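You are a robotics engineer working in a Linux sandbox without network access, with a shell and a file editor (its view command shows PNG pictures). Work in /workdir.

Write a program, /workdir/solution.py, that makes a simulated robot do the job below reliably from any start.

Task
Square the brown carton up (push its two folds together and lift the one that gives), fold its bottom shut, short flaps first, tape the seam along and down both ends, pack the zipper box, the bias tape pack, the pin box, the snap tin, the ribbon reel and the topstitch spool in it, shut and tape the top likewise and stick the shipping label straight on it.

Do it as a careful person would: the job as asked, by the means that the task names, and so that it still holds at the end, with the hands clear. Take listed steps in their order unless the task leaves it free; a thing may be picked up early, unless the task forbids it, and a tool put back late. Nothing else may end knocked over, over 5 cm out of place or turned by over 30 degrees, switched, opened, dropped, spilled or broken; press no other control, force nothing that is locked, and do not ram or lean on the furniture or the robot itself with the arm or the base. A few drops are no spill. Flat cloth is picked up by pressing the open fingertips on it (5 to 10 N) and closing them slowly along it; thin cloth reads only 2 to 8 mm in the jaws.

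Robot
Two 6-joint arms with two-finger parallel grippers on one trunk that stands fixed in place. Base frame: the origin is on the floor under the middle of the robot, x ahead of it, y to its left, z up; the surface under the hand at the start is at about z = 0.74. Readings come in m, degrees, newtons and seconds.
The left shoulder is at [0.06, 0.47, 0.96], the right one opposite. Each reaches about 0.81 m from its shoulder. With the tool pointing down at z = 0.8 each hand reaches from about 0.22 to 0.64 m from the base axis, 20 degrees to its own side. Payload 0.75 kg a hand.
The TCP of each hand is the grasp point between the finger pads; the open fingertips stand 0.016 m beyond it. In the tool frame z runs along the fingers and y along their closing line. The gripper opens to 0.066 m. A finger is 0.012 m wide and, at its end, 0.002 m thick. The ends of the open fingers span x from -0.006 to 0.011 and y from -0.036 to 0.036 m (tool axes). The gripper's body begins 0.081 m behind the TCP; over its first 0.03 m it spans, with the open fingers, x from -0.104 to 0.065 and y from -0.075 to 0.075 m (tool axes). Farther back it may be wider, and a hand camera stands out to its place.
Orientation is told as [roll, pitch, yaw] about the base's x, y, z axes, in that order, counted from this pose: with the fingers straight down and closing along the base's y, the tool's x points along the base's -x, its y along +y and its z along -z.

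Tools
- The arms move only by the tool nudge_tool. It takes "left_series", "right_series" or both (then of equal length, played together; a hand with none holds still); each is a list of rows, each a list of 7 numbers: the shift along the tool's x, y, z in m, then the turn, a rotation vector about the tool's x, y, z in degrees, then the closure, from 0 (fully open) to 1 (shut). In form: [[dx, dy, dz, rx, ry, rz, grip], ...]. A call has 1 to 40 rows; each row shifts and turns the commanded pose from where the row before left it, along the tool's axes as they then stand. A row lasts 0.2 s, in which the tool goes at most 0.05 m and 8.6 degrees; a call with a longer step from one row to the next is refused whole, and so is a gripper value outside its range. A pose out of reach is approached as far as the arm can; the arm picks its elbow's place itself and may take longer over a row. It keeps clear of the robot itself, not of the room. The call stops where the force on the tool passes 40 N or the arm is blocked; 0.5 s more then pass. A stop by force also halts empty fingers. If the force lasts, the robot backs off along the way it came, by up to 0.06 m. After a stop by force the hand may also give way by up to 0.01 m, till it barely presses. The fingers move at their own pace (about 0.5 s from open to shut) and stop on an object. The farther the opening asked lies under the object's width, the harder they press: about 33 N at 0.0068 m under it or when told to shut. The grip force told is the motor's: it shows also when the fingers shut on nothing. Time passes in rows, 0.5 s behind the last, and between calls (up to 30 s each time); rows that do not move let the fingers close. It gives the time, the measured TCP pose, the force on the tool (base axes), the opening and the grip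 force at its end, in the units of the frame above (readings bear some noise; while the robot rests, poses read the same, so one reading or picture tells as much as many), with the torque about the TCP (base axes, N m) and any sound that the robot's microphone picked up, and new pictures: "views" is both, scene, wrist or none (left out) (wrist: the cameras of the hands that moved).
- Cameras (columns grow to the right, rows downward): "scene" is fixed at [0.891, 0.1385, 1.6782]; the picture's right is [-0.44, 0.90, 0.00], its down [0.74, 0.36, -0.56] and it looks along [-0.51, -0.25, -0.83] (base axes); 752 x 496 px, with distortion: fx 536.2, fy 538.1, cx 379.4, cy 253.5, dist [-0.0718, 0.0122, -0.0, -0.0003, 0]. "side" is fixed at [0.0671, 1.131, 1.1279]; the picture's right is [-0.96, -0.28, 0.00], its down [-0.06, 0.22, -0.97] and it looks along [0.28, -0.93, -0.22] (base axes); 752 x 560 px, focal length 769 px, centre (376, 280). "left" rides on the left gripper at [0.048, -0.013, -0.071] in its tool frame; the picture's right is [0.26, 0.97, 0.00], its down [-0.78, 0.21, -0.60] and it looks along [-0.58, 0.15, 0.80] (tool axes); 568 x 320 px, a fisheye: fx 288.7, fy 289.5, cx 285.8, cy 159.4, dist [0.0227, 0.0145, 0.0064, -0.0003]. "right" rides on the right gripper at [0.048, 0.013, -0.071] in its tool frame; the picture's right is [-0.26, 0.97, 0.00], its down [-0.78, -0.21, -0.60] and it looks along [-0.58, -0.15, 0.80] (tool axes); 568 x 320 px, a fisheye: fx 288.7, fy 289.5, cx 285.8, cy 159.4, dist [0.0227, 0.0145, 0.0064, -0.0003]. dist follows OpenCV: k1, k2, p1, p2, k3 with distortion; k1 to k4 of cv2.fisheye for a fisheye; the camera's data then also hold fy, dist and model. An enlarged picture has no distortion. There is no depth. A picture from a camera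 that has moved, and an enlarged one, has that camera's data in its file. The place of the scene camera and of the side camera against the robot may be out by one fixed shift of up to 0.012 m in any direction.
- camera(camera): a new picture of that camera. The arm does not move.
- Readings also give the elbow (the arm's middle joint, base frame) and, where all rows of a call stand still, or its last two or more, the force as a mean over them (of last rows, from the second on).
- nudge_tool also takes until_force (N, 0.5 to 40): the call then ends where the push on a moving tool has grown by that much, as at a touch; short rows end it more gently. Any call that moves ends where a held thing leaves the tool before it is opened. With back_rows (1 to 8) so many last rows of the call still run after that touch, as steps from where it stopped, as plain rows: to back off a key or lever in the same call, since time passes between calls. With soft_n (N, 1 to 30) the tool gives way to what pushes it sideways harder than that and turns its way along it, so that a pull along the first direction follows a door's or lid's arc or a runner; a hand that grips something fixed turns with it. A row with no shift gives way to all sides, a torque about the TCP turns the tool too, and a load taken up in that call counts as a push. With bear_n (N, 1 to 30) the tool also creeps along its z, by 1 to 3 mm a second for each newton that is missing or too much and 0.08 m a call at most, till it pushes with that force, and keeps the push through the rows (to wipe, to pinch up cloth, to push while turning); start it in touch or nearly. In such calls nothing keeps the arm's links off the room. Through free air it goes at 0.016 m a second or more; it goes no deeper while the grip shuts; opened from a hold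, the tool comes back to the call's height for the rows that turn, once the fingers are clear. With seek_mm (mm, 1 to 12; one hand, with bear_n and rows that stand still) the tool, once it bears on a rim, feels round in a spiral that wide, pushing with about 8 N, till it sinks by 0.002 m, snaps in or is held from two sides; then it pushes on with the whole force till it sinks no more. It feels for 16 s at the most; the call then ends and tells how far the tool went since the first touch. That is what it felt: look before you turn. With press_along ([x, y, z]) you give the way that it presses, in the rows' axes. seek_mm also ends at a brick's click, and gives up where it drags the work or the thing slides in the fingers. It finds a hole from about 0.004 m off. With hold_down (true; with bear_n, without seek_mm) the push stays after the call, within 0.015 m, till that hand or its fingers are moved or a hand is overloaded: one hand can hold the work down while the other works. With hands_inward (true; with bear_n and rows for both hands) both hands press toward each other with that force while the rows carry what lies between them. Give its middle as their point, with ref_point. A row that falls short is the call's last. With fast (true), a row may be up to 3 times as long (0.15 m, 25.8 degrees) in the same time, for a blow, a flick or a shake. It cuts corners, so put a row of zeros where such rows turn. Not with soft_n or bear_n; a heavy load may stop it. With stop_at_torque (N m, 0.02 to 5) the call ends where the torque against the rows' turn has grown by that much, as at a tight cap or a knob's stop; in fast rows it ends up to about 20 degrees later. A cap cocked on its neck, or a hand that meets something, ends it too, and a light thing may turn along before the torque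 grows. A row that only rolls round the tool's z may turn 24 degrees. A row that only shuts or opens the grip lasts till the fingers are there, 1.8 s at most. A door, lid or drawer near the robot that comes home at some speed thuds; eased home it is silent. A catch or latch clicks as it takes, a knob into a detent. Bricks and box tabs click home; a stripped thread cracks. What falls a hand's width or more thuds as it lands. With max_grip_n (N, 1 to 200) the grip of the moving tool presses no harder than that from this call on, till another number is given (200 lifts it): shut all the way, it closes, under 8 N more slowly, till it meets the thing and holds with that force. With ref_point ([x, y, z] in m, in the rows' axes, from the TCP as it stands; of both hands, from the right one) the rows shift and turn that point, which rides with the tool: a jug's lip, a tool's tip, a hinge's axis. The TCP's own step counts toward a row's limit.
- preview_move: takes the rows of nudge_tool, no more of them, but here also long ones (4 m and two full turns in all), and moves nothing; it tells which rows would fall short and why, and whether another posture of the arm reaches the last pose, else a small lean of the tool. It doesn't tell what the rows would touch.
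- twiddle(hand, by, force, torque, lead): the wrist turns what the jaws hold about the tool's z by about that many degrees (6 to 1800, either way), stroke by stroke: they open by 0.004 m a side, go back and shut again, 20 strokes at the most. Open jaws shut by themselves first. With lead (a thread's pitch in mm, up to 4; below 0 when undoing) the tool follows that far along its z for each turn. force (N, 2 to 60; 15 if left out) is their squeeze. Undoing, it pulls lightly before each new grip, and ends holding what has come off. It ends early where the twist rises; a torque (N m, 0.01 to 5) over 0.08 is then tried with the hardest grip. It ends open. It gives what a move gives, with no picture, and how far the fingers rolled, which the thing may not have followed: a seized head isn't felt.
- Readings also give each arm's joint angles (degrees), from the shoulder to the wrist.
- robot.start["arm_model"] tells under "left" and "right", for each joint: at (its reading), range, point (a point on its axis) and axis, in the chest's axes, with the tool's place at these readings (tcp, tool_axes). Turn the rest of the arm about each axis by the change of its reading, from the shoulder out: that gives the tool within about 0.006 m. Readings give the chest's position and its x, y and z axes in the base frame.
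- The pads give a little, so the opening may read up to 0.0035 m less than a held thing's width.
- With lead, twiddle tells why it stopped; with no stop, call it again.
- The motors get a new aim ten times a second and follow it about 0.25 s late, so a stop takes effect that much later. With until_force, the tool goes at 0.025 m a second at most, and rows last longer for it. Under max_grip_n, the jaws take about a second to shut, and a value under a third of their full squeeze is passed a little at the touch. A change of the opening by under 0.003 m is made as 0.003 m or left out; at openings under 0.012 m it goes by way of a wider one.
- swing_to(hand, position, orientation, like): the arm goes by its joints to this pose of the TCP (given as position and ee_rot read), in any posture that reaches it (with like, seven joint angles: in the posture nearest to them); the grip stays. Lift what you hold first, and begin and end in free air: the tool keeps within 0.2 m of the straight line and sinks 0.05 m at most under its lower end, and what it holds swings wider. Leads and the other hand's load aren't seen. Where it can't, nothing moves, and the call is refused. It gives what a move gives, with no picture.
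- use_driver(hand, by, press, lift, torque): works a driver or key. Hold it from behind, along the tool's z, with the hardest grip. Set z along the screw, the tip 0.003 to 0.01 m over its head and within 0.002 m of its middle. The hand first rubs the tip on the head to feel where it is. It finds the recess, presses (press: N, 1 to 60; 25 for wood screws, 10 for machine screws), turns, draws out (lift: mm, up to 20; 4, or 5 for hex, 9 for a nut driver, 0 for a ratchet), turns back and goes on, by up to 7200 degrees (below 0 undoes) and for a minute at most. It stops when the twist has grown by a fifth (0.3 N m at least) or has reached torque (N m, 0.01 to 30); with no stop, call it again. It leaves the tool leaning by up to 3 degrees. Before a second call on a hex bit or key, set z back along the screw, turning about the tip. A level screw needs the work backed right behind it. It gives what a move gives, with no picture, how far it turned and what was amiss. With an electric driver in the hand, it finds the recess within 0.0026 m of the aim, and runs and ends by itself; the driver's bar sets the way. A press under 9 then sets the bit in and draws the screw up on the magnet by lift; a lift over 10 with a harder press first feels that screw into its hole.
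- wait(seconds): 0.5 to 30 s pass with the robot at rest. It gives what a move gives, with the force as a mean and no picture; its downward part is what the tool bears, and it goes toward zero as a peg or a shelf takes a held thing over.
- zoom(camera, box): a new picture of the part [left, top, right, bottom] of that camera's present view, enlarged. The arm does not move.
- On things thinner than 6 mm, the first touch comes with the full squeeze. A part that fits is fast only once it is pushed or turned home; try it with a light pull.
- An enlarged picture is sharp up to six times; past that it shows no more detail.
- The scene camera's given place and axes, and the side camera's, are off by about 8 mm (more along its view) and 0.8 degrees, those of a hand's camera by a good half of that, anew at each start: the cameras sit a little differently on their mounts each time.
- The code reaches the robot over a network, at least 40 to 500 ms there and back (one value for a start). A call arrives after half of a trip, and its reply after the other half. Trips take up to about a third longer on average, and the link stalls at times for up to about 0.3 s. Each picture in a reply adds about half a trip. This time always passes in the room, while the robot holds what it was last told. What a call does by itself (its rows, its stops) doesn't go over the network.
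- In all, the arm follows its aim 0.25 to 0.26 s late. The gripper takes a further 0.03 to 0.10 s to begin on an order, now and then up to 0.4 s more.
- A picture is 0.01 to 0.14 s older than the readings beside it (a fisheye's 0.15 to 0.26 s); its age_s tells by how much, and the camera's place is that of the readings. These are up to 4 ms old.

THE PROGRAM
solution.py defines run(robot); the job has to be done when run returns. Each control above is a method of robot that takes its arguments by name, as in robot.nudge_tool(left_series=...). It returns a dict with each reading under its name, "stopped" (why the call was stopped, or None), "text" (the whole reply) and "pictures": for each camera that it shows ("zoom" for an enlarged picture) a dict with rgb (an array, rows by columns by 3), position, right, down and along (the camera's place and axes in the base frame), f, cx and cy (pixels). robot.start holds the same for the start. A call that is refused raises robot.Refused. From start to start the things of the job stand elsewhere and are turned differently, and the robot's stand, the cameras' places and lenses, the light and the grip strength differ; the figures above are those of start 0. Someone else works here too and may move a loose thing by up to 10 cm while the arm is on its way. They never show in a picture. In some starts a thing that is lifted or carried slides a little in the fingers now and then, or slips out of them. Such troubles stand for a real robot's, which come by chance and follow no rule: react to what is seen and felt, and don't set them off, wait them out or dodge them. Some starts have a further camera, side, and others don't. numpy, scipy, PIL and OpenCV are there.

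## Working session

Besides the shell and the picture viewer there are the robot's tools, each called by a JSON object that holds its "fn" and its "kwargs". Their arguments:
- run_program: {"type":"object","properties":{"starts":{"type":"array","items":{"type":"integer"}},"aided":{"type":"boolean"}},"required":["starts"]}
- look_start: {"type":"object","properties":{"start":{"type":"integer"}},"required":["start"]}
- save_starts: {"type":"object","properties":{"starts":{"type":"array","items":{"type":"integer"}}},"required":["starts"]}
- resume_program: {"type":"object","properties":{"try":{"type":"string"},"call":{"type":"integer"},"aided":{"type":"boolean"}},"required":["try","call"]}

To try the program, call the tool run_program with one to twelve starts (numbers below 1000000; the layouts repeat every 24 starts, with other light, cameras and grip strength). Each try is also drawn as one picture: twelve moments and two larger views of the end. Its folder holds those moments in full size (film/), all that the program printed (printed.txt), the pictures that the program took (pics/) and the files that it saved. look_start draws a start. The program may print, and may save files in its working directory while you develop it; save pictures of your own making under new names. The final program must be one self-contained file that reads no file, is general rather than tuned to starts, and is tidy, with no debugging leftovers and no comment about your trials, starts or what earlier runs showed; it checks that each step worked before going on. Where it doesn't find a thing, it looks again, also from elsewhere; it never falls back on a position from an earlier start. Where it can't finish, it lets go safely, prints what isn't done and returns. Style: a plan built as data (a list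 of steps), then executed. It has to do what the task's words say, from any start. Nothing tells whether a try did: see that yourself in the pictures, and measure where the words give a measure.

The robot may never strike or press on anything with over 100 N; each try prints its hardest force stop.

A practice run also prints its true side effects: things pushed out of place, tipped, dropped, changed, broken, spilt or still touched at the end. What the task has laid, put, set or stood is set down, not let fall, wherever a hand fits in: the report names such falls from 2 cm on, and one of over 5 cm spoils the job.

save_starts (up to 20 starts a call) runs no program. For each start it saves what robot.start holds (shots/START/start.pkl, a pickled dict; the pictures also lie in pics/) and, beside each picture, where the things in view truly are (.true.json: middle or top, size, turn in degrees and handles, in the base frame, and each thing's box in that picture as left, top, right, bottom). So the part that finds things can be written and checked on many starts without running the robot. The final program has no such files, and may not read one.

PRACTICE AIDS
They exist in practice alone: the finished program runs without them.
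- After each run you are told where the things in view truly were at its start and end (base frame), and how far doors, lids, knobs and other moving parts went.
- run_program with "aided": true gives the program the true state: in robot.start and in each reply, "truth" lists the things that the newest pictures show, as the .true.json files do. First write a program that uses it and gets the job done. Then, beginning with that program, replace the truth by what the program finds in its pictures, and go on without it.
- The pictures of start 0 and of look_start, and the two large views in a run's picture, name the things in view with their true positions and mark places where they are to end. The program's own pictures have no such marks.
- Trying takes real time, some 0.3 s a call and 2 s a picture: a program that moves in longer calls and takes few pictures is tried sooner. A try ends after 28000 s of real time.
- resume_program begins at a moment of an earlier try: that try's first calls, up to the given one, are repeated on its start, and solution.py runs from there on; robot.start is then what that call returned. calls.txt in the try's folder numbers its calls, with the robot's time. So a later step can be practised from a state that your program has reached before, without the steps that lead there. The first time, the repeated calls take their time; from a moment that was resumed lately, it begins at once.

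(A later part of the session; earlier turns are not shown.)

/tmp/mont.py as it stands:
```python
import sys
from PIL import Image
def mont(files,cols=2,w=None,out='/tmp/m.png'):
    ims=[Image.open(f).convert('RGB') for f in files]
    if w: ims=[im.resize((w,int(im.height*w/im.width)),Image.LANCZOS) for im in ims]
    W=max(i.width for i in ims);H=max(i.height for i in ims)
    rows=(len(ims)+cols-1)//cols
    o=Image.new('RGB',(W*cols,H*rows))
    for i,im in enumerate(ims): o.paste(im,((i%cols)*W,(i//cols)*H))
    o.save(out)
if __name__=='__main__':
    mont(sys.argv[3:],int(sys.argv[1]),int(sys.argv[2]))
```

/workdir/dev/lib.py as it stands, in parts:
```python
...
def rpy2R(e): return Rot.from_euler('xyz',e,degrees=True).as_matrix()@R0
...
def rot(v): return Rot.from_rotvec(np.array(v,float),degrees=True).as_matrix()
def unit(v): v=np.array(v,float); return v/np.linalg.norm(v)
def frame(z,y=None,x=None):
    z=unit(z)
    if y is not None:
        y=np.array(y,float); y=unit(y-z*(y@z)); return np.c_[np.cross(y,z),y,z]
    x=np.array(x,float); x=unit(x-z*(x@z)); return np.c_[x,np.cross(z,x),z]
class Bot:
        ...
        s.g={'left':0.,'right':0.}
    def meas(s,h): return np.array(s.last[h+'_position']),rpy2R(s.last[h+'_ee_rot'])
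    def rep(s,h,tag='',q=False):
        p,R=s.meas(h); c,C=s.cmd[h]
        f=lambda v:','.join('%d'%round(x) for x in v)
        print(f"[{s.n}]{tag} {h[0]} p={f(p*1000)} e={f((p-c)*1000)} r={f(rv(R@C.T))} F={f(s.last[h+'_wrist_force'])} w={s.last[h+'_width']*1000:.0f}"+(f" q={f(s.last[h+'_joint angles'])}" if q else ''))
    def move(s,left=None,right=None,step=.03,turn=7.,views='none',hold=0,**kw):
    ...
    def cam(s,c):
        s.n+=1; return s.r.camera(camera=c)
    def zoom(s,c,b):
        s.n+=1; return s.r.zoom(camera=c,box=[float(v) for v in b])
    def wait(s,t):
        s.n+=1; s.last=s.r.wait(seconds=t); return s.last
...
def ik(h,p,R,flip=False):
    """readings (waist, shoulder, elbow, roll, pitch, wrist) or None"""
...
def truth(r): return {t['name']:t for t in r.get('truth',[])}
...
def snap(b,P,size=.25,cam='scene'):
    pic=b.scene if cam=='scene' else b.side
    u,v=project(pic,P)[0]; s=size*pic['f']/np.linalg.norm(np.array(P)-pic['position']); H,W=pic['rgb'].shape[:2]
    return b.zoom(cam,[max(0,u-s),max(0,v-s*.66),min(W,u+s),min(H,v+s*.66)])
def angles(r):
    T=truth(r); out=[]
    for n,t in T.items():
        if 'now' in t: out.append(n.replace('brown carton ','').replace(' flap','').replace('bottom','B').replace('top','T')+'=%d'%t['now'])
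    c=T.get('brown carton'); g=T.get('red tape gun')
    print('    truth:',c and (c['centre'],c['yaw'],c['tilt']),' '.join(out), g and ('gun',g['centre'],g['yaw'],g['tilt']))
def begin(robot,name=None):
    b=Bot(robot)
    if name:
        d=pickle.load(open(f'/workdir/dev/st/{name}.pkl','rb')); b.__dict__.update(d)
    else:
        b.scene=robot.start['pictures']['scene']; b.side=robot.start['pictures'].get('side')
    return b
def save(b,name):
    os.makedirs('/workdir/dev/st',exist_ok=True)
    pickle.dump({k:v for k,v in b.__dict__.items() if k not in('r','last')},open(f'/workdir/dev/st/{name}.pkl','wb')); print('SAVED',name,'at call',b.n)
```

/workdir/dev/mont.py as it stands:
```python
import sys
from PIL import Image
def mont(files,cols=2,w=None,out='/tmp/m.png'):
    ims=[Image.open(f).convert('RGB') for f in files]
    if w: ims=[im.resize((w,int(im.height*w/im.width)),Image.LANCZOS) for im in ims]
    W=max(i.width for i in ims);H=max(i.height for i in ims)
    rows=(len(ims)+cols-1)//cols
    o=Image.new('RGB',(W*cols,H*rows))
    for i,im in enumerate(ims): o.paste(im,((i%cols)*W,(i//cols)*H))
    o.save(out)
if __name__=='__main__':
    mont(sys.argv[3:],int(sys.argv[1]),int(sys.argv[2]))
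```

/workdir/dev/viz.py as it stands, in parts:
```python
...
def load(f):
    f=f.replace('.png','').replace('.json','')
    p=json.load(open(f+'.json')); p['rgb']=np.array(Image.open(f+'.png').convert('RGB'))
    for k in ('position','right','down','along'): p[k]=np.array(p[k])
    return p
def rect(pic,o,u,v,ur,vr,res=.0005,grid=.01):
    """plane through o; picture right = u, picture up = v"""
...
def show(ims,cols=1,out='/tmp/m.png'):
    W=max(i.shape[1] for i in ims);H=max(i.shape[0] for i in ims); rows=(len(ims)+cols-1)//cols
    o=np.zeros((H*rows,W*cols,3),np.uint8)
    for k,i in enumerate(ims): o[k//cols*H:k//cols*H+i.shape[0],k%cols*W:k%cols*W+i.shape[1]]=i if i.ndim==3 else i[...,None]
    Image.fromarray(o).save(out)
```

{"fn": "run_program", "kwargs": {"starts": [23], "aided": true}}

```text
start 23: the program ran to its end; ended at 19 s after 9 calls; force stops 0; side effects: parcel left is still touched; picture: runs/014_start23/film.png
truly, at the start (base frame, m): brown carton middle [0.477, -0.055, 0.742], turned -90.0 degrees; zipper box middle [0.337, 0.163, 0.754], turned -59.0 degrees; brown carton inside top [0.432, -0.055, 0.828], turned -90.0 degrees; bias tape pack middle [0.474, 0.132, 0.751], turned 70.0 degrees; pin box middle [0.558, 0.334, 0.752], turned 9.0 degrees; snap tin middle [0.445, 0.342, 0.755], turned 91.0 degrees; ribbon reel middle [0.467, 0.267, 0.754], turned 104.0 degrees; topstitch spool middle [0.377, 0.316, 0.768], turned 40.0 degrees; shipping label middle [0.672, 0.21, 0.815], turned -90.0 degrees; brown carton left bottom flap middle [0.387, -0.02, 0.749], turned to 0.0 degrees (shut 90.0, open 0.0); brown carton front bottom flap middle [0.383, -0.055, 0.742], turned to 0.0 degrees (shut 90.0,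 open 0.0); brown carton back bottom flap middle [0.383, -0.225, 0.752], turned to 0.0 degrees (shut 90.0, open 0.0); brown carton left wall middle [0.477, -0.02, 0.749], turned to 2.0 degrees (shut 90.0, open 0.0); brown carton right bottom flap middle [0.387, -0.26, 0.745], turned to -0.0 degrees (shut 90.0, open 0.0); brown carton back wall middle [0.477, -0.225, 0.752], turned to 178.0 degrees (shut 90.0, open 0.0); brown carton right wall middle [0.477, -0.26, 0.745], turned to 2.0 degrees (shut 90.0, open 0.0)
truly, at the end (base frame, m): brown carton middle [0.494, -0.052, 0.742], turned -90.0 degrees; zipper box middle [0.337, 0.163, 0.754], turned -59.0 degrees; brown carton inside top [0.45, -0.052, 0.828], turned -90.0 degrees; bias tape pack middle [0.474, 0.132, 0.751], turned 70.0 degrees; pin box middle [0.558, 0.334, 0.752], turned 9.0 degrees; snap tin middle [0.445, 0.342, 0.755], turned 91.0 degrees; ribbon reel middle [0.467, 0.267, 0.754], turned 104.0 degrees; topstitch spool middle [0.377, 0.316, 0.768], turned 40.0 degrees; shipping label middle [0.672, 0.21, 0.815], turned -90.0 degrees; brown carton left wall middle [0.494, -0.016, 0.749], turned to 2.0 degrees (shut 90.0, open 0.0); brown carton front bottom flap middle [0.401, -0.052, 0.742], turned to 0.3 degrees (shut 90.0, open 0.0); brown carton left bottom flap middle [0.404, -0.017, 0.749], turned to 0.0 degrees (shut 90.0, open 0.0); brown carton front top flap middle [0.588, -0.051, 0.742], turned to 0.0 degrees (shut 90.0, open 0.0); brown carton left top flap middle [0.584, -0.016, 0.748], turned to 0.2 degrees (shut 90.0, open 0.0); brown carton back wall middle [0.495, -0.221, 0.752], turned to 178.0 degrees (shut 90.0, open 0.0); brown carton right bottom flap middle [0.405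, -0.257, 0.745], turned to 0.2 degrees (shut 90.0, open 0.0)
truly, parts that move: brown carton left bottom flap turns from 90 (shut) to 0 (open) degrees: 0 at the start, 0 to 0 on the way, 0 at the end; brown carton front bottom flap turns from 90 (shut) to 0 (open) degrees: 0 at the start, 0 to 0.3 on the way, 0.3 at the end; brown carton back bottom flap turns from 90 (shut) to 0 (open) degrees: 0 at the start, -8.4 to 0 on the way, -8.4 at the end; brown carton left wall turns from 90 (shut) to 0 (open) degrees: 2 at the start, 2 to 2 on the way, 2 at the end; brown carton right bottom flap turns from 90 (shut) to 0 (open) degrees: -0 at the start, -0 to 8.4 on the way, 0.2 at the end; brown carton back wall turns from 90 (shut) to 0 (open) degrees: 178 at the start, 178 to 178 on the way, 178 at the end; brown carton right wall turns from 90 (shut) to 0 (open) degrees: 2 at the start, 2 to 2 on the way, 2 at the end; brown carton left top flap turns from 90 (shut) to 0 (open) degrees: 0 at the start, 0 to 0.2 on the way, 0.2 at the end
[2] l p=478,-69,770 e=4,-2,16 r=-1,-1,0 F=-5,7,9 w=0
[2] r p=365,-354,770 e=-2,5,4 r=1,0,0 F=-2,0,2 w=33
[3] r p=365,-321,767 e=-2,-3,1 r=0,0,0 F=-5,-9,-2 w=35
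    truth: ([0.492, -0.048, 0.742], -95.0, 0) left wall=2 right B=3 front B=0 left B=0 front T=0 left T=0 back B=-3 None
[4] r p=366,-318,795 e=-9,1,-15 r=0,2,0 F=0,-2,-10 w=34
    truth: ([0.494, -0.05, 0.748], -96.0, 3) left wall=2 right B=7 front B=0 left B=0 front T=0 left T=0 back B=-7 None
[5] r p=390,-322,828 e=-7,-3,-4 r=0,0,1 F=-8,-7,-5 w=35
    truth: ([0.5, -0.053, 0.758], -93.0, 8) left wall=2 right B=8 front B=0 left B=0 front T=0 back B=-8 left T=0 None
[6] r p=420,-324,834 e=-7,-5,-6 r=0,0,1 F=-11,-8,-5 w=36
    truth: ([0.507, -0.048, 0.761], -89.0, 9) left wall=2 right B=8 front B=0 left B=0 front T=0 back B=-8 left T=0 None
SAVED bent at call 6
[7] r p=417,-374,859 e=0,5,-11 r=1,2,0 F=4,0,-2 w=33
    truth: ([0.495, -0.051, 0.742], -90.0, 0) left wall=2 front B=0 left B=0 front T=0 left T=0 back wall=178 right B=0 None
    truth: ([0.494, -0.052, 0.742], -90.0, 0) left wall=2 front B=0 left B=0 front T=0 left T=0 back wall=178 right B=0 None
SAVED bent2 at call 9
```

```bash
cd /workdir; cat > solution.py <<'EOF'
import sys
sys.path.insert(0,'/workdir/dev')
from lib import *
def tip(P,R,y=0,x=0):
    return np.array(P)-R@np.array([x,y,.016])
def run(robot):
    b=begin(robot,'bent2')
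    c=np.array([.494,-.052,.74])
    z=unit([.62,-.45,-.64]); RL=frame(z,y=[0,0,1]); RR=frame([0,1,-1],y=[0,1,1])
    pl=tip(c+[-.15,-.085,0],RL)
    print(ik('left',pl,RL))
    pr=tip(c+[0,-.305,0],RR,-.034)
    b.move(left=(b.cmd['left'][0]+[0,0,.07],),right=(pr+[0,0,.08],RR,0))
    b.move(left=[(pl+[0,0,.08],RL),(pl+[0,0,0.0],RL)],right=[(pr+[0,0,.08],RR,0),(pr+[0,0,.003],RR)],turn=8.5); b.rep('left')
    r=b.move(left=[(pl+[-.005,0,0.016],),(pl+[0.035,0,0.016],)],views='both',step=.01); b.rep('left'); angles(r)
    r=b.move(left=(pl+[0.035,0,-0.012],),views='both',step=.01); b.rep('left'); angles(r)
    save(b,'in')
    c[:2]=truth(r)['brown carton']['centre'][:2]
    for a in (2,15,30):
        A=np.radians(a); f=c+[0,-.12-.17*np.cos(A),.17*np.sin(A)]
        r=b.move(right=(tip(f+[0,.02,-.004],RR,-.034),RR),step=.015,views='scene'); b.rep('left'); b.rep('right'); angles(r)
    save(b,'sq30')
EOF
```

```text
(no output)
```

{"fn": "resume_program", "kwargs": {"try": "014_start23", "call": 9, "aided": true}}

```text
start 23: the program ran to its end; ended at 34 s after 7 calls; force stops 0; side effects: parcel back bottom is still touched; picture: runs/015_start23/film.png
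truly, at the start (base frame, m): brown carton middle [0.477, -0.055, 0.742], turned -90.0 degrees; zipper box middle [0.337, 0.163, 0.754], turned -59.0 degrees; brown carton inside top [0.432, -0.055, 0.828], turned -90.0 degrees; bias tape pack middle [0.474, 0.132, 0.751], turned 70.0 degrees; pin box middle [0.558, 0.334, 0.752], turned 9.0 degrees; snap tin middle [0.445, 0.342, 0.755], turned 91.0 degrees; ribbon reel middle [0.467, 0.267, 0.754], turned 104.0 degrees; topstitch spool middle [0.377, 0.316, 0.768], turned 40.0 degrees; shipping label middle [0.672, 0.21, 0.815], turned -90.0 degrees; brown carton left bottom flap middle [0.387, -0.02, 0.749], turned to 0.0 degrees (shut 90.0, open 0.0); brown carton front bottom flap middle [0.383, -0.055, 0.742], turned to 0.0 degrees (shut 90.0, open 0.0); brown carton back bottom flap middle [0.383, -0.225, 0.752], turned to 0.0 degrees (shut 90.0, open 0.0); brown carton left wall middle [0.477, -0.02, 0.749], turned to 2.0 degrees (shut 90.0, open 0.0); brown carton right bottom flap middle [0.387, -0.26, 0.745], turned to -0.0 degrees (shut 90.0, open 0.0); brown carton back wall middle [0.477, -0.225, 0.752], turned to 178.0 degrees (shut 90.0, open 0.0); brown carton right wall middle [0.477, -0.26, 0.745], turned to 2.0 degrees (shut 90.0, open 0.0)
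truly, at the end (base frame, m): brown carton middle [0.48, -0.028, 0.742], turned -88.0 degrees; zipper box middle [0.337, 0.163, 0.754], turned -59.0 degrees; brown carton inside top [0.436, -0.029, 0.829], turned -88.0 degrees; bias tape pack middle [0.473, 0.138, 0.751], turned 72.0 degrees; pin box middle [0.558, 0.334, 0.752], turned 9.0 degrees; snap tin middle [0.445, 0.342, 0.755], turned 91.0 degrees; ribbon reel middle [0.467, 0.267, 0.754], turned 104.0 degrees; topstitch spool middle [0.377, 0.316, 0.768], turned 40.0 degrees; shipping label middle [0.672, 0.21, 0.815], turned -90.0 degrees; brown carton back bottom flap middle [0.393, -0.201, 0.751], turned to 0.5 degrees (shut 90.0, open 0.0); brown carton front bottom flap middle [0.386, -0.031, 0.742], turned to 0.4 degrees (shut 90.0, open 0.0); brown carton back wall middle [0.487, -0.197, 0.752], turned to 178.0 degrees (shut 90.0, open 0.0); brown carton left bottom flap middle [0.389, 0.004, 0.749], turned to -0.1 degrees (shut 90.0, open 0.0); brown carton right top flap middle [0.579, -0.229, 0.745], turned to 0.0 degrees (shut 90.0, open 0.0); brown carton back top flap middle [0.581, -0.193, 0.752], turned to 0.0 degrees (shut 90.0, open 0.0); brown carton left wall middle [0.479, 0.008, 0.749], turned to 2.0 degrees (shut 90.0, open 0.0)
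truly, parts that move: brown carton left bottom flap turns from 90 (shut) to 0 (open) degrees: 0 at the start, -0.1 to 0 on the way, -0.1 at the end; brown carton front bottom flap turns from 90 (shut) to 0 (open) degrees: 0 at the start, 0 to 0.4 on the way, 0.4 at the end; brown carton back bottom flap turns from 90 (shut) to 0 (open) degrees: 0 at the start, -8.4 to 0.8 on the way, 0.5 at the end; brown carton left wall turns from 90 (shut) to 0 (open) degrees: 2 at the start, 2 to 2 on the way, 2 at the end; brown carton right bottom flap turns from 90 (shut) to 0 (open) degrees: -0 at the start, -0 to 8.4 on the way, 0.2 at the end; brown carton back wall turns from 90 (shut) to 0 (open) degrees: 178 at the start, 178 to 178 on the way, 178 at the end; brown carton right wall turns from 90 (shut) to 0 (open) degrees: 2 at the start, 2 to 2 on the way, 2 at the end; brown carton left top flap turns from 90 (shut) to 0 (open) degrees: 0 at the start, 0 to 0.2 on the way, 0.2 at the end
[ 73.61521885  60.19939456  66.32094287 -71.85552825  29.55305419
   5.6697043 ]
[11] l p=339,-128,761 e=5,2,11 r=0,-1,0 F=-2,5,8 w=0
[12] l p=370,-128,768 e=1,2,1 r=1,-1,0 F=-2,4,1 w=0
    truth: ([0.484, -0.046, 0.742], -86.0, 0) front B=0 right wall=2 back B=0 left B=0 back wall=178 right T=0 left wall=2 None
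[13] l p=374,-135,761 e=5,-5,23 r=-1,-2,0 F=-4,7,14 w=0
    truth: ([0.484, -0.047, 0.742], -86.0, 0) front B=0 back B=0 right wall=2 left B=0 back wall=178 right T=0 ('gun', [0.507, -0.496, 0.772], 10.0, 9)
SAVED in at call 13
[14] l p=375,-136,762 e=6,-6,24 r=-1,-2,-1 F=-3,5,13 w=0
[14] r p=495,-314,786 e=11,-10,9 r=0,-2,-1 F=5,-7,3 w=66
    truth: ([0.479, -0.032, 0.745], -86.0, 2) back B=0 front B=0 back wall=178 right T=0 left B=0 back T=0 left wall=2 None
[15] l p=375,-136,761 e=6,-6,23 r=-1,-2,0 F=0,2,11 w=0
[15] r p=482,-297,803 e=-2,1,-12 r=1,1,0 F=3,0,-3 w=66
    truth: ([0.48, -0.027, 0.742], -88.0, 0) back B=0 front B=0 back wall=178 right T=0 left B=0 back T=0 left wall=2 None
[16] l p=375,-136,761 e=6,-6,23 r=-1,-2,0 F=-1,3,14 w=0
[16] r p=479,-281,840 e=-5,0,-16 r=1,2,0 F=-1,0,-3 w=66
    truth: ([0.48, -0.028, 0.742], -88.0, 0) back B=0 front B=0 back wall=178 left B=0 right T=0 back T=0 left wall=2 None
SAVED sq30 at call 16
```

```bash
cd /workdir/runs/015_start23/pics; ls; python3 ../../../dev/mont.py 2 600 $(ls *left.png | tail -2) $(ls *scene.png | tail -5 | head -1) $(ls *scene.png | tail -3|head -1)
```

```text
013_scene.json
013_scene.png
017_left.json
017_left.png
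017_scene.json
017_scene.png
018_left.json
018_left.png
018_scene.json
018_scene.png
019_scene.json
019_scene.png
020_scene.json
020_scene.png
021_scene.json
021_scene.png
```

View /tmp/m.png

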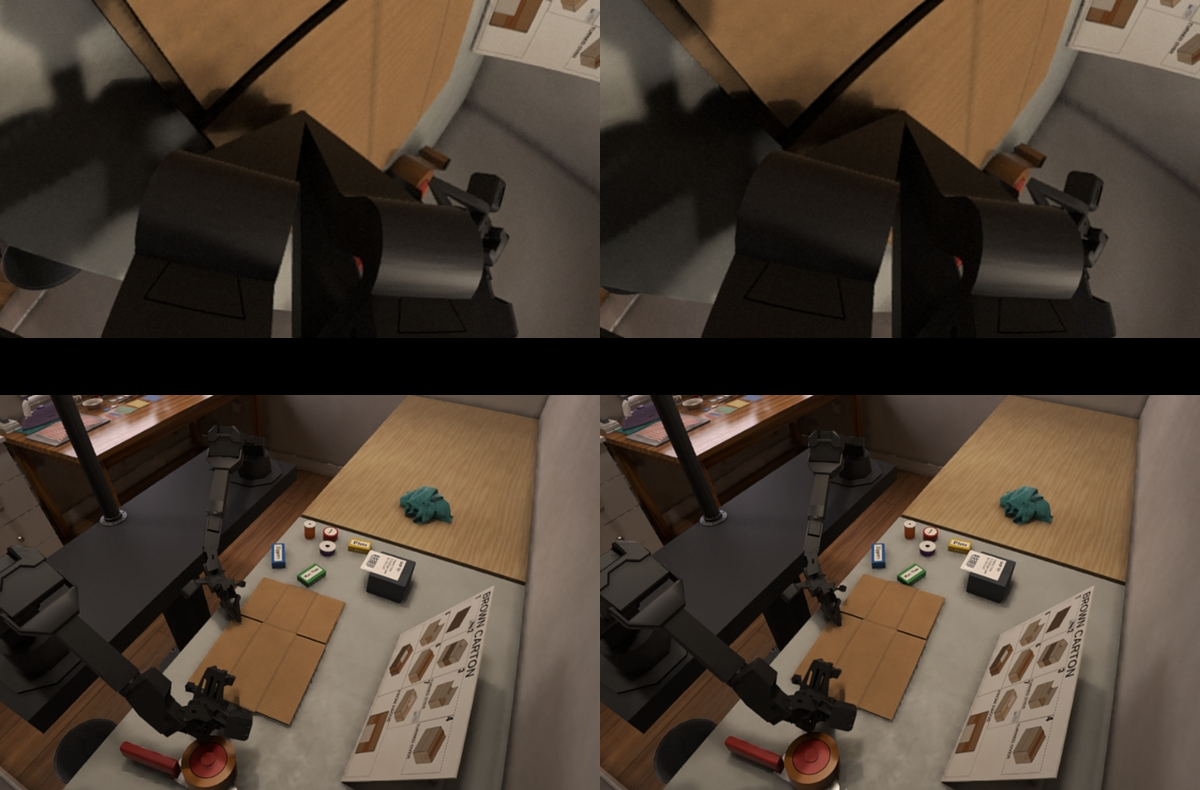

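```bash
cd /workdir
cat > solution.py <<'EOF'
import sys
sys.path.insert(0,'/workdir/dev')
from lib import *
def tip(P,R,y=0,x=0):
    return np.array(P)-R@np.array([x,y,.016])
def run(robot):
    b=begin(robot)
    c=np.array([.477,-.055,.74])
    RL=frame([0.42,-.53,-.74],x=[-.6,.8,0]); RR=rpy2R([0,-15,0])
    pl=tip(c+[0,-.01,0.012],RL)
    pr=tip(c+[-.155,-.16,0],RR,0,-.006)
    b.move(left=(pl+[0,0,.06],RL,1),right=(pr+[0,0,.06],RR,1),step=.04,turn=8.5)
    b.move(left=(pl+[0,0,-.012],RL),right=(pr+[0,0,.004],RR)); b.rep('left'); b.rep('right')
    r=b.move(right=(pr+[0.032,0,.004],),step=.01,views='both'); b.rep('right'); angles(r)
    H=pr+[.032+.085,.0,.016]
    for aa in ((10,20,30),(45,60),(75,90)):
        r=b.move(right=[(H+rot([0,a,0])@np.array([-.085+.025*a/90,0,0])-[0.01*a/90,0,0],) for a in aa],step=.012,views='scene'); b.rep('right'); angles(r)
    save(b,'bent')
    r=b.move(right=(b.cmd['right'][0]+[-.04,0,.05],),step=.02,views='both'); b.rep('right'); angles(r)
    b.wait(5); angles(b.cam('scene'))
    save(b,'bent2')
EOF
```

```text
(no output)
```

{"fn": "run_program", "kwargs": {"starts": [23], "aided": true}}

```text
start 23: the program ran to its end; ended at 20 s after 9 calls; force stops 0; side effects: parcel left is still touched; picture: runs/016_start23/film.png
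truly, at the start (base frame, m): brown carton middle [0.477, -0.055, 0.742], turned -90.0 degrees; zipper box middle [0.337, 0.163, 0.754], turned -59.0 degrees; brown carton inside top [0.432, -0.055, 0.828], turned -90.0 degrees; bias tape pack middle [0.474, 0.132, 0.751], turned 70.0 degrees; pin box middle [0.558, 0.334, 0.752], turned 9.0 degrees; snap tin middle [0.445, 0.342, 0.755], turned 91.0 degrees; ribbon reel middle [0.467, 0.267, 0.754], turned 104.0 degrees; topstitch spool middle [0.377, 0.316, 0.768], turned 40.0 degrees; shipping label middle [0.672, 0.21, 0.815], turned -90.0 degrees; brown carton left bottom flap middle [0.387, -0.02, 0.749], turned to 0.0 degrees (shut 90.0, open 0.0); brown carton front bottom flap middle [0.383, -0.055, 0.742], turned to 0.0 degrees (shut 90.0, open 0.0); brown carton back bottom flap middle [0.383, -0.225, 0.752], turned to 0.0 degrees (shut 90.0, open 0.0); brown carton left wall middle [0.477, -0.02, 0.749], turned to 2.0 degrees (shut 90.0, open 0.0); brown carton right bottom flap middle [0.387, -0.26, 0.745], turned to -0.0 degrees (shut 90.0, open 0.0); brown carton back wall middle [0.477, -0.225, 0.752], turned to 178.0 degrees (shut 90.0, open 0.0); brown carton right wall middle [0.477, -0.26, 0.745], turned to 2.0 degrees (shut 90.0, open 0.0)
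truly, at the end (base frame, m): brown carton middle [0.484, -0.062, 0.742], turned -89.0 degrees; zipper box middle [0.337, 0.163, 0.754], turned -59.0 degrees; brown carton inside top [0.439, -0.062, 0.828], turned -89.0 degrees; bias tape pack middle [0.474, 0.132, 0.751], turned 70.0 degrees; pin box middle [0.558, 0.334, 0.752], turned 9.0 degrees; snap tin middle [0.445, 0.342, 0.755], turned 91.0 degrees; ribbon reel middle [0.467, 0.267, 0.754], turned 104.0 degrees; topstitch spool middle [0.377, 0.316, 0.768], turned 40.0 degrees; shipping label middle [0.672, 0.21, 0.815], turned -90.0 degrees; brown carton left wall middle [0.483, -0.027, 0.749], turned to 2.0 degrees (shut 90.0, open 0.0); brown carton front bottom flap middle [0.39, -0.063, 0.742], turned to 0.0 degrees (shut 90.0, open 0.0); brown carton left bottom flap middle [0.394, -0.028, 0.749], turned to 0.0 degrees (shut 90.0, open 0.0); brown carton front top flap middle [0.578, -0.06, 0.742], turned to 0.0 degrees (shut 90.0, open 0.0); brown carton left top flap middle [0.573, -0.025, 0.749], turned to 0.0 degrees (shut 90.0, open 0.0); brown carton back bottom flap middle [0.393, -0.233, 0.751], turned to 0.1 degrees (shut 90.0, open 0.0); brown carton right bottom flap middle [0.397, -0.268, 0.745], turned to -0.1 degrees (shut 90.0, open 0.0)
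truly, parts that move: brown carton left bottom flap turns from 90 (shut) to 0 (open) degrees: 0 at the start, 0 to 0 on the way, 0 at the end; brown carton front bottom flap turns from 90 (shut) to 0 (open) degrees: 0 at the start, 0 to 0 on the way, 0 at the end; brown carton back bottom flap turns from 90 (shut) to 0 (open) degrees: 0 at the start, 0 to 0.4 on the way, 0.1 at the end; brown carton left wall turns from 90 (shut) to 0 (open) degrees: 2 at the start, 2 to 2 on the way, 2 at the end; brown carton right bottom flap turns from 90 (shut) to 0 (open) degrees: -0 at the start, -0.1 to -0 on the way, -0.1 at the end; brown carton back wall turns from 90 (shut) to 0 (open) degrees: 178 at the start, 178 to 178 on the way, 178 at the end; brown carton right wall turns from 90 (shut) to 0 (open) degrees: 2 at the start, 2 to 2 on the way, 2 at the end; brown carton left top flap turns from 90 (shut) to 0 (open) degrees: 0 at the start, 0 to 0 on the way, 0 at the end
[2] l p=476,-60,772 e=5,-3,20 r=-1,-1,0 F=-5,7,12 w=0
[2] r p=314,-210,765 e=2,5,7 r=1,-1,0 F=1,1,1 w=0
[3] r p=340,-214,762 e=-4,2,4 r=1,0,0 F=-6,-4,2 w=0
    truth: ([0.483, -0.061, 0.742], -89.0, 0) left wall=2 back B=0 right B=0 front B=0 left B=0 front T=0 left T=0 None
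[4] r p=354,-216,798 e=-5,-2,-11 r=0,1,0 F=-1,0,-2 w=0
    truth: ([0.484, -0.061, 0.742], -89.0, 0) left wall=2 back B=0 right B=0 front B=0 left B=0 front T=0 left T=0 None
[5] r p=384,-216,822 e=-5,-1,-7 r=0,1,0 F=-1,0,-3 w=0
    truth: ([0.484, -0.061, 0.742], -89.0, 0) left wall=2 back B=0 front B=0 right B=0 left B=0 front T=0 left T=0 None
[6] r p=418,-213,834 e=-2,2,4 r=1,0,0 F=-4,-3,0 w=0
    truth: ([0.484, -0.061, 0.742], -89.0, 0) left wall=2 back B=0 front B=0 left B=0 front T=0 left T=0 right B=0 None
SAVED bent at call 6
[7] r p=382,-214,872 e=2,1,-8 r=0,1,0 F=3,2,-1 w=0
    truth: ([0.484, -0.061, 0.742], -89.0, 0) left wall=2 front B=0 left B=0 front T=0 left T=0 back B=0 right B=0 None
    truth: ([0.484, -0.062, 0.742], -89.0, 0) left wall=2 front B=0 left B=0 front T=0 left T=0 back B=0 right B=0 None
SAVED bent2 at call 9
```

```bash
cd /workdir/runs/016_start23/pics; ls *.png | tr '\n' ' '; python3 - <<'EOF'
import sys,glob; sys.path.insert(0,'/workdir/dev')
from viz import *
r=sorted(glob.glob('*right.png'))[1]; s=sorted(glob.glob('*scene.png'))[1]
a=load(r)['rgb']; b=load(s)['rgb'][170:400,130:460]
show([cv2.resize(a,(852,480)),cv2.resize(b,(690,480),interpolation=cv2.INTER_CUBIC)],2)
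EOF
```

```text
000_left.png 000_right.png 000_scene.png 000_side.png 003_right.png 003_scene.png 004_scene.png 005_scene.png 006_scene.png 007_right.png 007_scene.png 010_scene.png 
```

View /tmp/m.png

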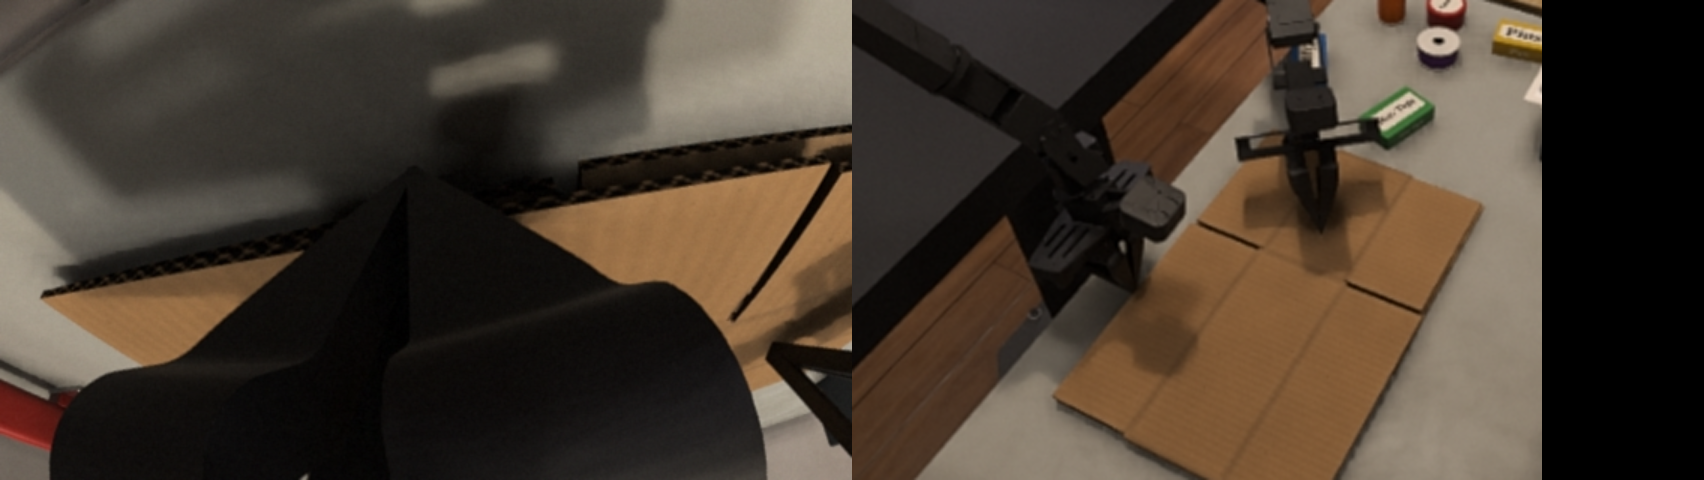

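```bash
cd /workdir; cat > solution.py <<'EOF'
import sys
sys.path.insert(0,'/workdir/dev')
from lib import *
def tip(P,R,y=0,x=0):
    return np.array(P)-R@np.array([x,y,.016])
def run(robot):
    b=begin(robot,'bent'); b.n=3
    c=np.array([.477,-.055,.74])
    RR=rpy2R([0,-15,0])
    pr=tip(c+[-.155,-.16,0],RR,0,-.006)
    b.cmd['right']=(pr+[0.032,0,.004],RR)
    r=b.move(right=(pr+[0.05,0,.004],),step=.01,views='scene'); b.rep('right'); angles(r)
    H=pr+[.05+.085,.0,.016]
    for aa in ((10,20,30),(45,60),(75,90)):
        r=b.move(right=[(H+rot([0,a,0])@np.array([-.085+.025*a/90,0,0])-[0.015*a/90,0,0],) for a in aa],step=.012,views='scene'); b.rep('right'); angles(r)
    save(b,'bent1')
    r=b.move(right=(b.cmd['right'][0]+[-.04,0,.05],),step=.02,views='scene'); b.rep('right'); angles(r)
    b.wait(5); angles(b.cam('scene'))
    save(b,'bent2')
EOF
```

```text
(no output)
```

{"fn": "resume_program", "kwargs": {"try": "016_start23", "call": 3, "aided": true}}

```text
start 23: the program ran to its end; ended at 21 s after 7 calls; force stops 0; side effects: parcel left is still touched; picture: runs/017_start23/film.png
truly, at the start (base frame, m): brown carton middle [0.477, -0.055, 0.742], turned -90.0 degrees; zipper box middle [0.337, 0.163, 0.754], turned -59.0 degrees; brown carton inside top [0.432, -0.055, 0.828], turned -90.0 degrees; bias tape pack middle [0.474, 0.132, 0.751], turned 70.0 degrees; pin box middle [0.558, 0.334, 0.752], turned 9.0 degrees; snap tin middle [0.445, 0.342, 0.755], turned 91.0 degrees; ribbon reel middle [0.467, 0.267, 0.754], turned 104.0 degrees; topstitch spool middle [0.377, 0.316, 0.768], turned 40.0 degrees; shipping label middle [0.672, 0.21, 0.815], turned -90.0 degrees; brown carton left bottom flap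 middle [0.387, -0.02, 0.749], turned to 0.0 degrees (shut 90.0, open 0.0); brown carton front bottom flap middle [0.383, -0.055, 0.742], turned to 0.0 degrees (shut 90.0, open 0.0); brown carton back bottom flap middle [0.383, -0.225, 0.752], turned to 0.0 degrees (shut 90.0, open 0.0); brown carton left wall middle [0.477, -0.02, 0.749], turned to 2.0 degrees (shut 90.0, open 0.0); brown carton right bottom flap middle [0.387, -0.26, 0.745], turned to -0.0 degrees (shut 90.0, open 0.0); brown carton back wall middle [0.477, -0.225, 0.752], turned to 178.0 degrees (shut 90.0, open 0.0); brown carton right wall middle [0.477, -0.26, 0.745], turned to 2.0 degrees (shut 90.0, open 0.0)
truly, at the end (base frame, m): brown carton middle [0.491, -0.056, 0.742], turned -86.0 degrees; zipper box middle [0.337, 0.163, 0.754], turned -59.0 degrees; brown carton inside top [0.447, -0.06, 0.828], turned -86.0 degrees; bias tape pack middle [0.474, 0.132, 0.751], turned 70.0 degrees; pin box middle [0.558, 0.334, 0.752], turned 9.0 degrees; snap tin middle [0.445, 0.342, 0.755], turned 91.0 degrees; ribbon reel middle [0.467, 0.267, 0.754], turned 104.0 degrees; topstitch spool middle [0.377, 0.316, 0.768], turned 40.0 degrees; shipping label middle [0.672, 0.21, 0.815], turned -90.0 degrees; brown carton left wall middle [0.489, -0.021, 0.749], turned to 2.0 degrees (shut 90.0, open 0.0); brown carton front bottom flap middle [0.398, -0.063, 0.742], turned to 0.0 degrees (shut 90.0, open 0.0); brown carton left bottom flap middle [0.399, -0.028, 0.749], turned to 0.0 degrees (shut 90.0, open 0.0); brown carton front top flap middle [0.585, -0.05, 0.742], turned to 0.0 degrees (shut 90.0, open 0.0); brown carton left top flap middle [0.578, -0.015, 0.749], turned to 0.0 degrees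 (shut 90.0, open 0.0); brown carton back bottom flap middle [0.41, -0.233, 0.752], turned to 0.1 degrees (shut 90.0, open 0.0); brown carton right bottom flap middle [0.416, -0.267, 0.745], turned to -0.1 degrees (shut 90.0, open 0.0)
truly, parts that move: brown carton left bottom flap turns from 90 (shut) to 0 (open) degrees: 0 at the start, 0 to 0 on the way, 0 at the end; brown carton front bottom flap turns from 90 (shut) to 0 (open) degrees: 0 at the start, 0 to 0 on the way, 0 at the end; brown carton back bottom flap turns from 90 (shut) to 0 (open) degrees: 0 at the start, 0 to 0.5 on the way, 0.1 at the end; brown carton left wall turns from 90 (shut) to 0 (open) degrees: 2 at the start, 2 to 2 on the way, 2 at the end; brown carton right bottom flap turns from 90 (shut) to 0 (open) degrees: -0 at the start, -0.1 to -0 on the way, -0.1 at the end; brown carton back wall turns from 90 (shut) to 0 (open) degrees: 178 at the start, 178 to 178 on the way, 178 at the end; brown carton right wall turns from 90 (shut) to 0 (open) degrees: 2 at the start, 2 to 2 on the way, 2 at the end; brown carton left top flap turns from 90 (shut) to 0 (open) degrees: 0 at the start, 0 to 0 on the way, 0 at the end
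[4] r p=357,-215,761 e=-5,0,3 r=0,0,0 F=-10,-7,6 w=0
    truth: ([0.491, -0.056, 0.742], -86.0, 0) left wall=2 back B=0 right B=0 front B=0 left B=0 front T=0 left T=0 None
[5] r p=370,-217,798 e=-6,-2,-10 r=0,1,0 F=0,0,-3 w=0
    truth: ([0.491, -0.056, 0.742], -86.0, 0) left wall=2 back B=0 right B=0 front B=0 left B=0 front T=0 left T=0 None
[6] r p=398,-216,821 e=-5,-1,-8 r=0,1,0 F=-1,0,-3 w=0
    truth: ([0.491, -0.056, 0.742], -86.0, 0) left wall=2 back B=0 front B=0 left B=0 right B=0 front T=0 left T=0 None
[7] r p=430,-213,834 e=-2,2,4 r=1,0,0 F=-4,-2,1 w=0
    truth: ([0.491, -0.056, 0.742], -86.0, 0) left wall=2 back B=0 front B=0 left B=0 right B=0 front T=0 left T=0 None
SAVED bent1 at call 7
[8] r p=393,-214,871 e=1,1,-9 r=0,1,0 F=3,3,-1 w=0
    truth: ([0.491, -0.056, 0.742], -86.0, 0) left wall=2 front B=0 left B=0 front T=0 left T=0 back B=0 right B=0 None
    truth: ([0.491, -0.056, 0.742], -86.0, 0) left wall=2 front B=0 left B=0 front T=0 left T=0 back B=0 right B=0 None
SAVED bent2 at call 10
```

```bash
cd /workdir; cat > solution.py <<'EOF'
import sys
sys.path.insert(0,'/workdir/dev')
from lib import *
def run(robot):
    b=begin(robot)
    P=np.array([.42,.25,.98]); d=P-b.side['position']; a=np.degrees(np.arctan2(d[1],d[0]))
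    print(b.side['position'])
    for yaw in (a+90,a):
        b.move(left=(P,rpy2R([0,0,yaw]),0),step=.045,turn=8.5,hold=2); b.rep('left',q=True)
        snap(b,P+[0,0,.1],.2,'side'); snap(b,P+[0,0,.04],.09,'side')
        np.save('pose%d.npy'%b.n,np.c_[b.meas('left')])
EOF
```

```text
(no output)
```

{"fn": "run_program", "kwargs": {"starts": [23]}}

```text
start 23: the program ran to its end; ended at 7 s after 6 calls; force stops 0; side effects: none; picture: runs/018_start23/film.png
truly, at the start (base frame, m): brown carton middle [0.477, -0.055, 0.742], turned -90.0 degrees; zipper box middle [0.337, 0.163, 0.754], turned -59.0 degrees; brown carton inside top [0.432, -0.055, 0.828], turned -90.0 degrees; bias tape pack middle [0.474, 0.132, 0.751], turned 70.0 degrees; pin box middle [0.558, 0.334, 0.752], turned 9.0 degrees; snap tin middle [0.445, 0.342, 0.755], turned 91.0 degrees; ribbon reel middle [0.467, 0.267, 0.754], turned 104.0 degrees; topstitch spool middle [0.377, 0.316, 0.768], turned 40.0 degrees; shipping label middle [0.672, 0.21, 0.815], turned -90.0 degrees; brown carton left bottom flap middle [0.387, -0.02, 0.749], turned to 0.0 degrees (shut 90.0, open 0.0); brown carton front bottom flap middle [0.383, -0.055, 0.742], turned to 0.0 degrees (shut 90.0, open 0.0); brown carton back bottom flap middle [0.383, -0.225, 0.752], turned to 0.0 degrees (shut 90.0, open 0.0); brown carton left wall middle [0.477, -0.02, 0.749], turned to 2.0 degrees (shut 90.0, open 0.0); brown carton right bottom flap middle [0.387, -0.26, 0.745], turned to -0.0 degrees (shut 90.0, open 0.0); brown carton back wall middle [0.477, -0.225, 0.752], turned to 178.0 degrees (shut 90.0, open 0.0); brown carton right wall middle [0.477, -0.26, 0.745], turned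 to 2.0 degrees (shut 90.0, open 0.0)
truly, at the end (base frame, m): brown carton middle [0.477, -0.055, 0.742], turned -90.0 degrees; zipper box middle [0.337, 0.163, 0.754], turned -59.0 degrees; brown carton inside top [0.432, -0.055, 0.828], turned -90.0 degrees; bias tape pack middle [0.474, 0.132, 0.751], turned 70.0 degrees; pin box middle [0.558, 0.334, 0.752], turned 9.0 degrees; snap tin middle [0.445, 0.342, 0.755], turned 91.0 degrees; ribbon reel middle [0.467, 0.267, 0.754], turned 104.0 degrees; topstitch spool middle [0.377, 0.316, 0.768], turned 40.0 degrees; shipping label middle [0.672, 0.21, 0.815], turned -90.0 degrees; brown carton left bottom flap middle [0.387, -0.02, 0.749], turned to 0.0 degrees (shut 90.0, open 0.0); brown carton front bottom flap middle [0.383, -0.055, 0.742], turned to 0.0 degrees (shut 90.0, open 0.0); label feeder middle [0.698, 0.21, 0.777], turned -90.0 degrees; brown carton left wall middle [0.477, -0.02, 0.749], turned to 2.0 degrees (shut 90.0, open 0.0); brown carton back bottom flap middle [0.383, -0.225, 0.752], turned to 0.0 degrees (shut 90.0, open 0.0); brown carton right bottom flap middle [0.387, -0.26, 0.745], turned to -0.0 degrees (shut 90.0, open 0.0); brown carton left top flap middle [0.567, -0.02, 0.749], turned to 0.0 degrees (shut 90.0, open 0.0)
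truly, parts that move: brown carton left bottom flap turns from 90 (shut) to 0 (open) degrees: 0 at the start, 0 to 0 on the way, 0 at the end; brown carton front bottom flap turns from 90 (shut) to 0 (open) degrees: 0 at the start, 0 to 0 on the way, 0 at the end; brown carton back bottom flap turns from 90 (shut) to 0 (open) degrees: 0 at the start, 0 to 0 on the way, 0 at the end; brown carton left wall turns from 90 (shut) to 0 (open) degrees: 2 at the start, 2 to 2 on the way, 2 at the end; brown carton right bottom flap turns from 90 (shut) to 0 (open) degrees: -0 at the start, -0 to -0 on the way, -0 at the end; brown carton back wall turns from 90 (shut) to 0 (open) degrees: 178 at the start, 178 to 178 on the way, 178 at the end; brown carton right wall turns from 90 (shut) to 0 (open) degrees: 2 at the start, 2 to 2 on the way, 2 at the end; brown carton left top flap turns from 90 (shut) to 0 (open) degrees: 0 at the start, 0 to 0 on the way, 0 at the end
[-0.2448  1.3886  1.6053]
[1] l p=420,249,985 e=0,-1,5 r=0,0,0 F=-1,0,1 w=66 q=32,13,0,87,0,79,62
[4] l p=420,249,983 e=0,-1,3 r=0,0,0 F=0,0,1 w=66 q=32,13,0,88,0,79,-28
```

```bash
cd /workdir/runs/018_start23; python3 - <<'EOF'
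import sys,glob; sys.path.insert(0,'/workdir/dev')
from viz import *
Z=sorted(glob.glob('pics/*zoom.png')); ims=[]
for f,z,ax in (('pose3.npy',Z[0],0),('pose6.npy',Z[2],1)):
    M=np.load(f); p,R=M[:,0],M[:,1:]
    im=rect(load(z),p,R[:,ax],-R[:,2],(-.13,.13),(-.03,.25),.0004)
    ims.append((255*(im/255.)**.75).astype(np.uint8))
show(ims,2)
EOF
```

```text
(no output)
```

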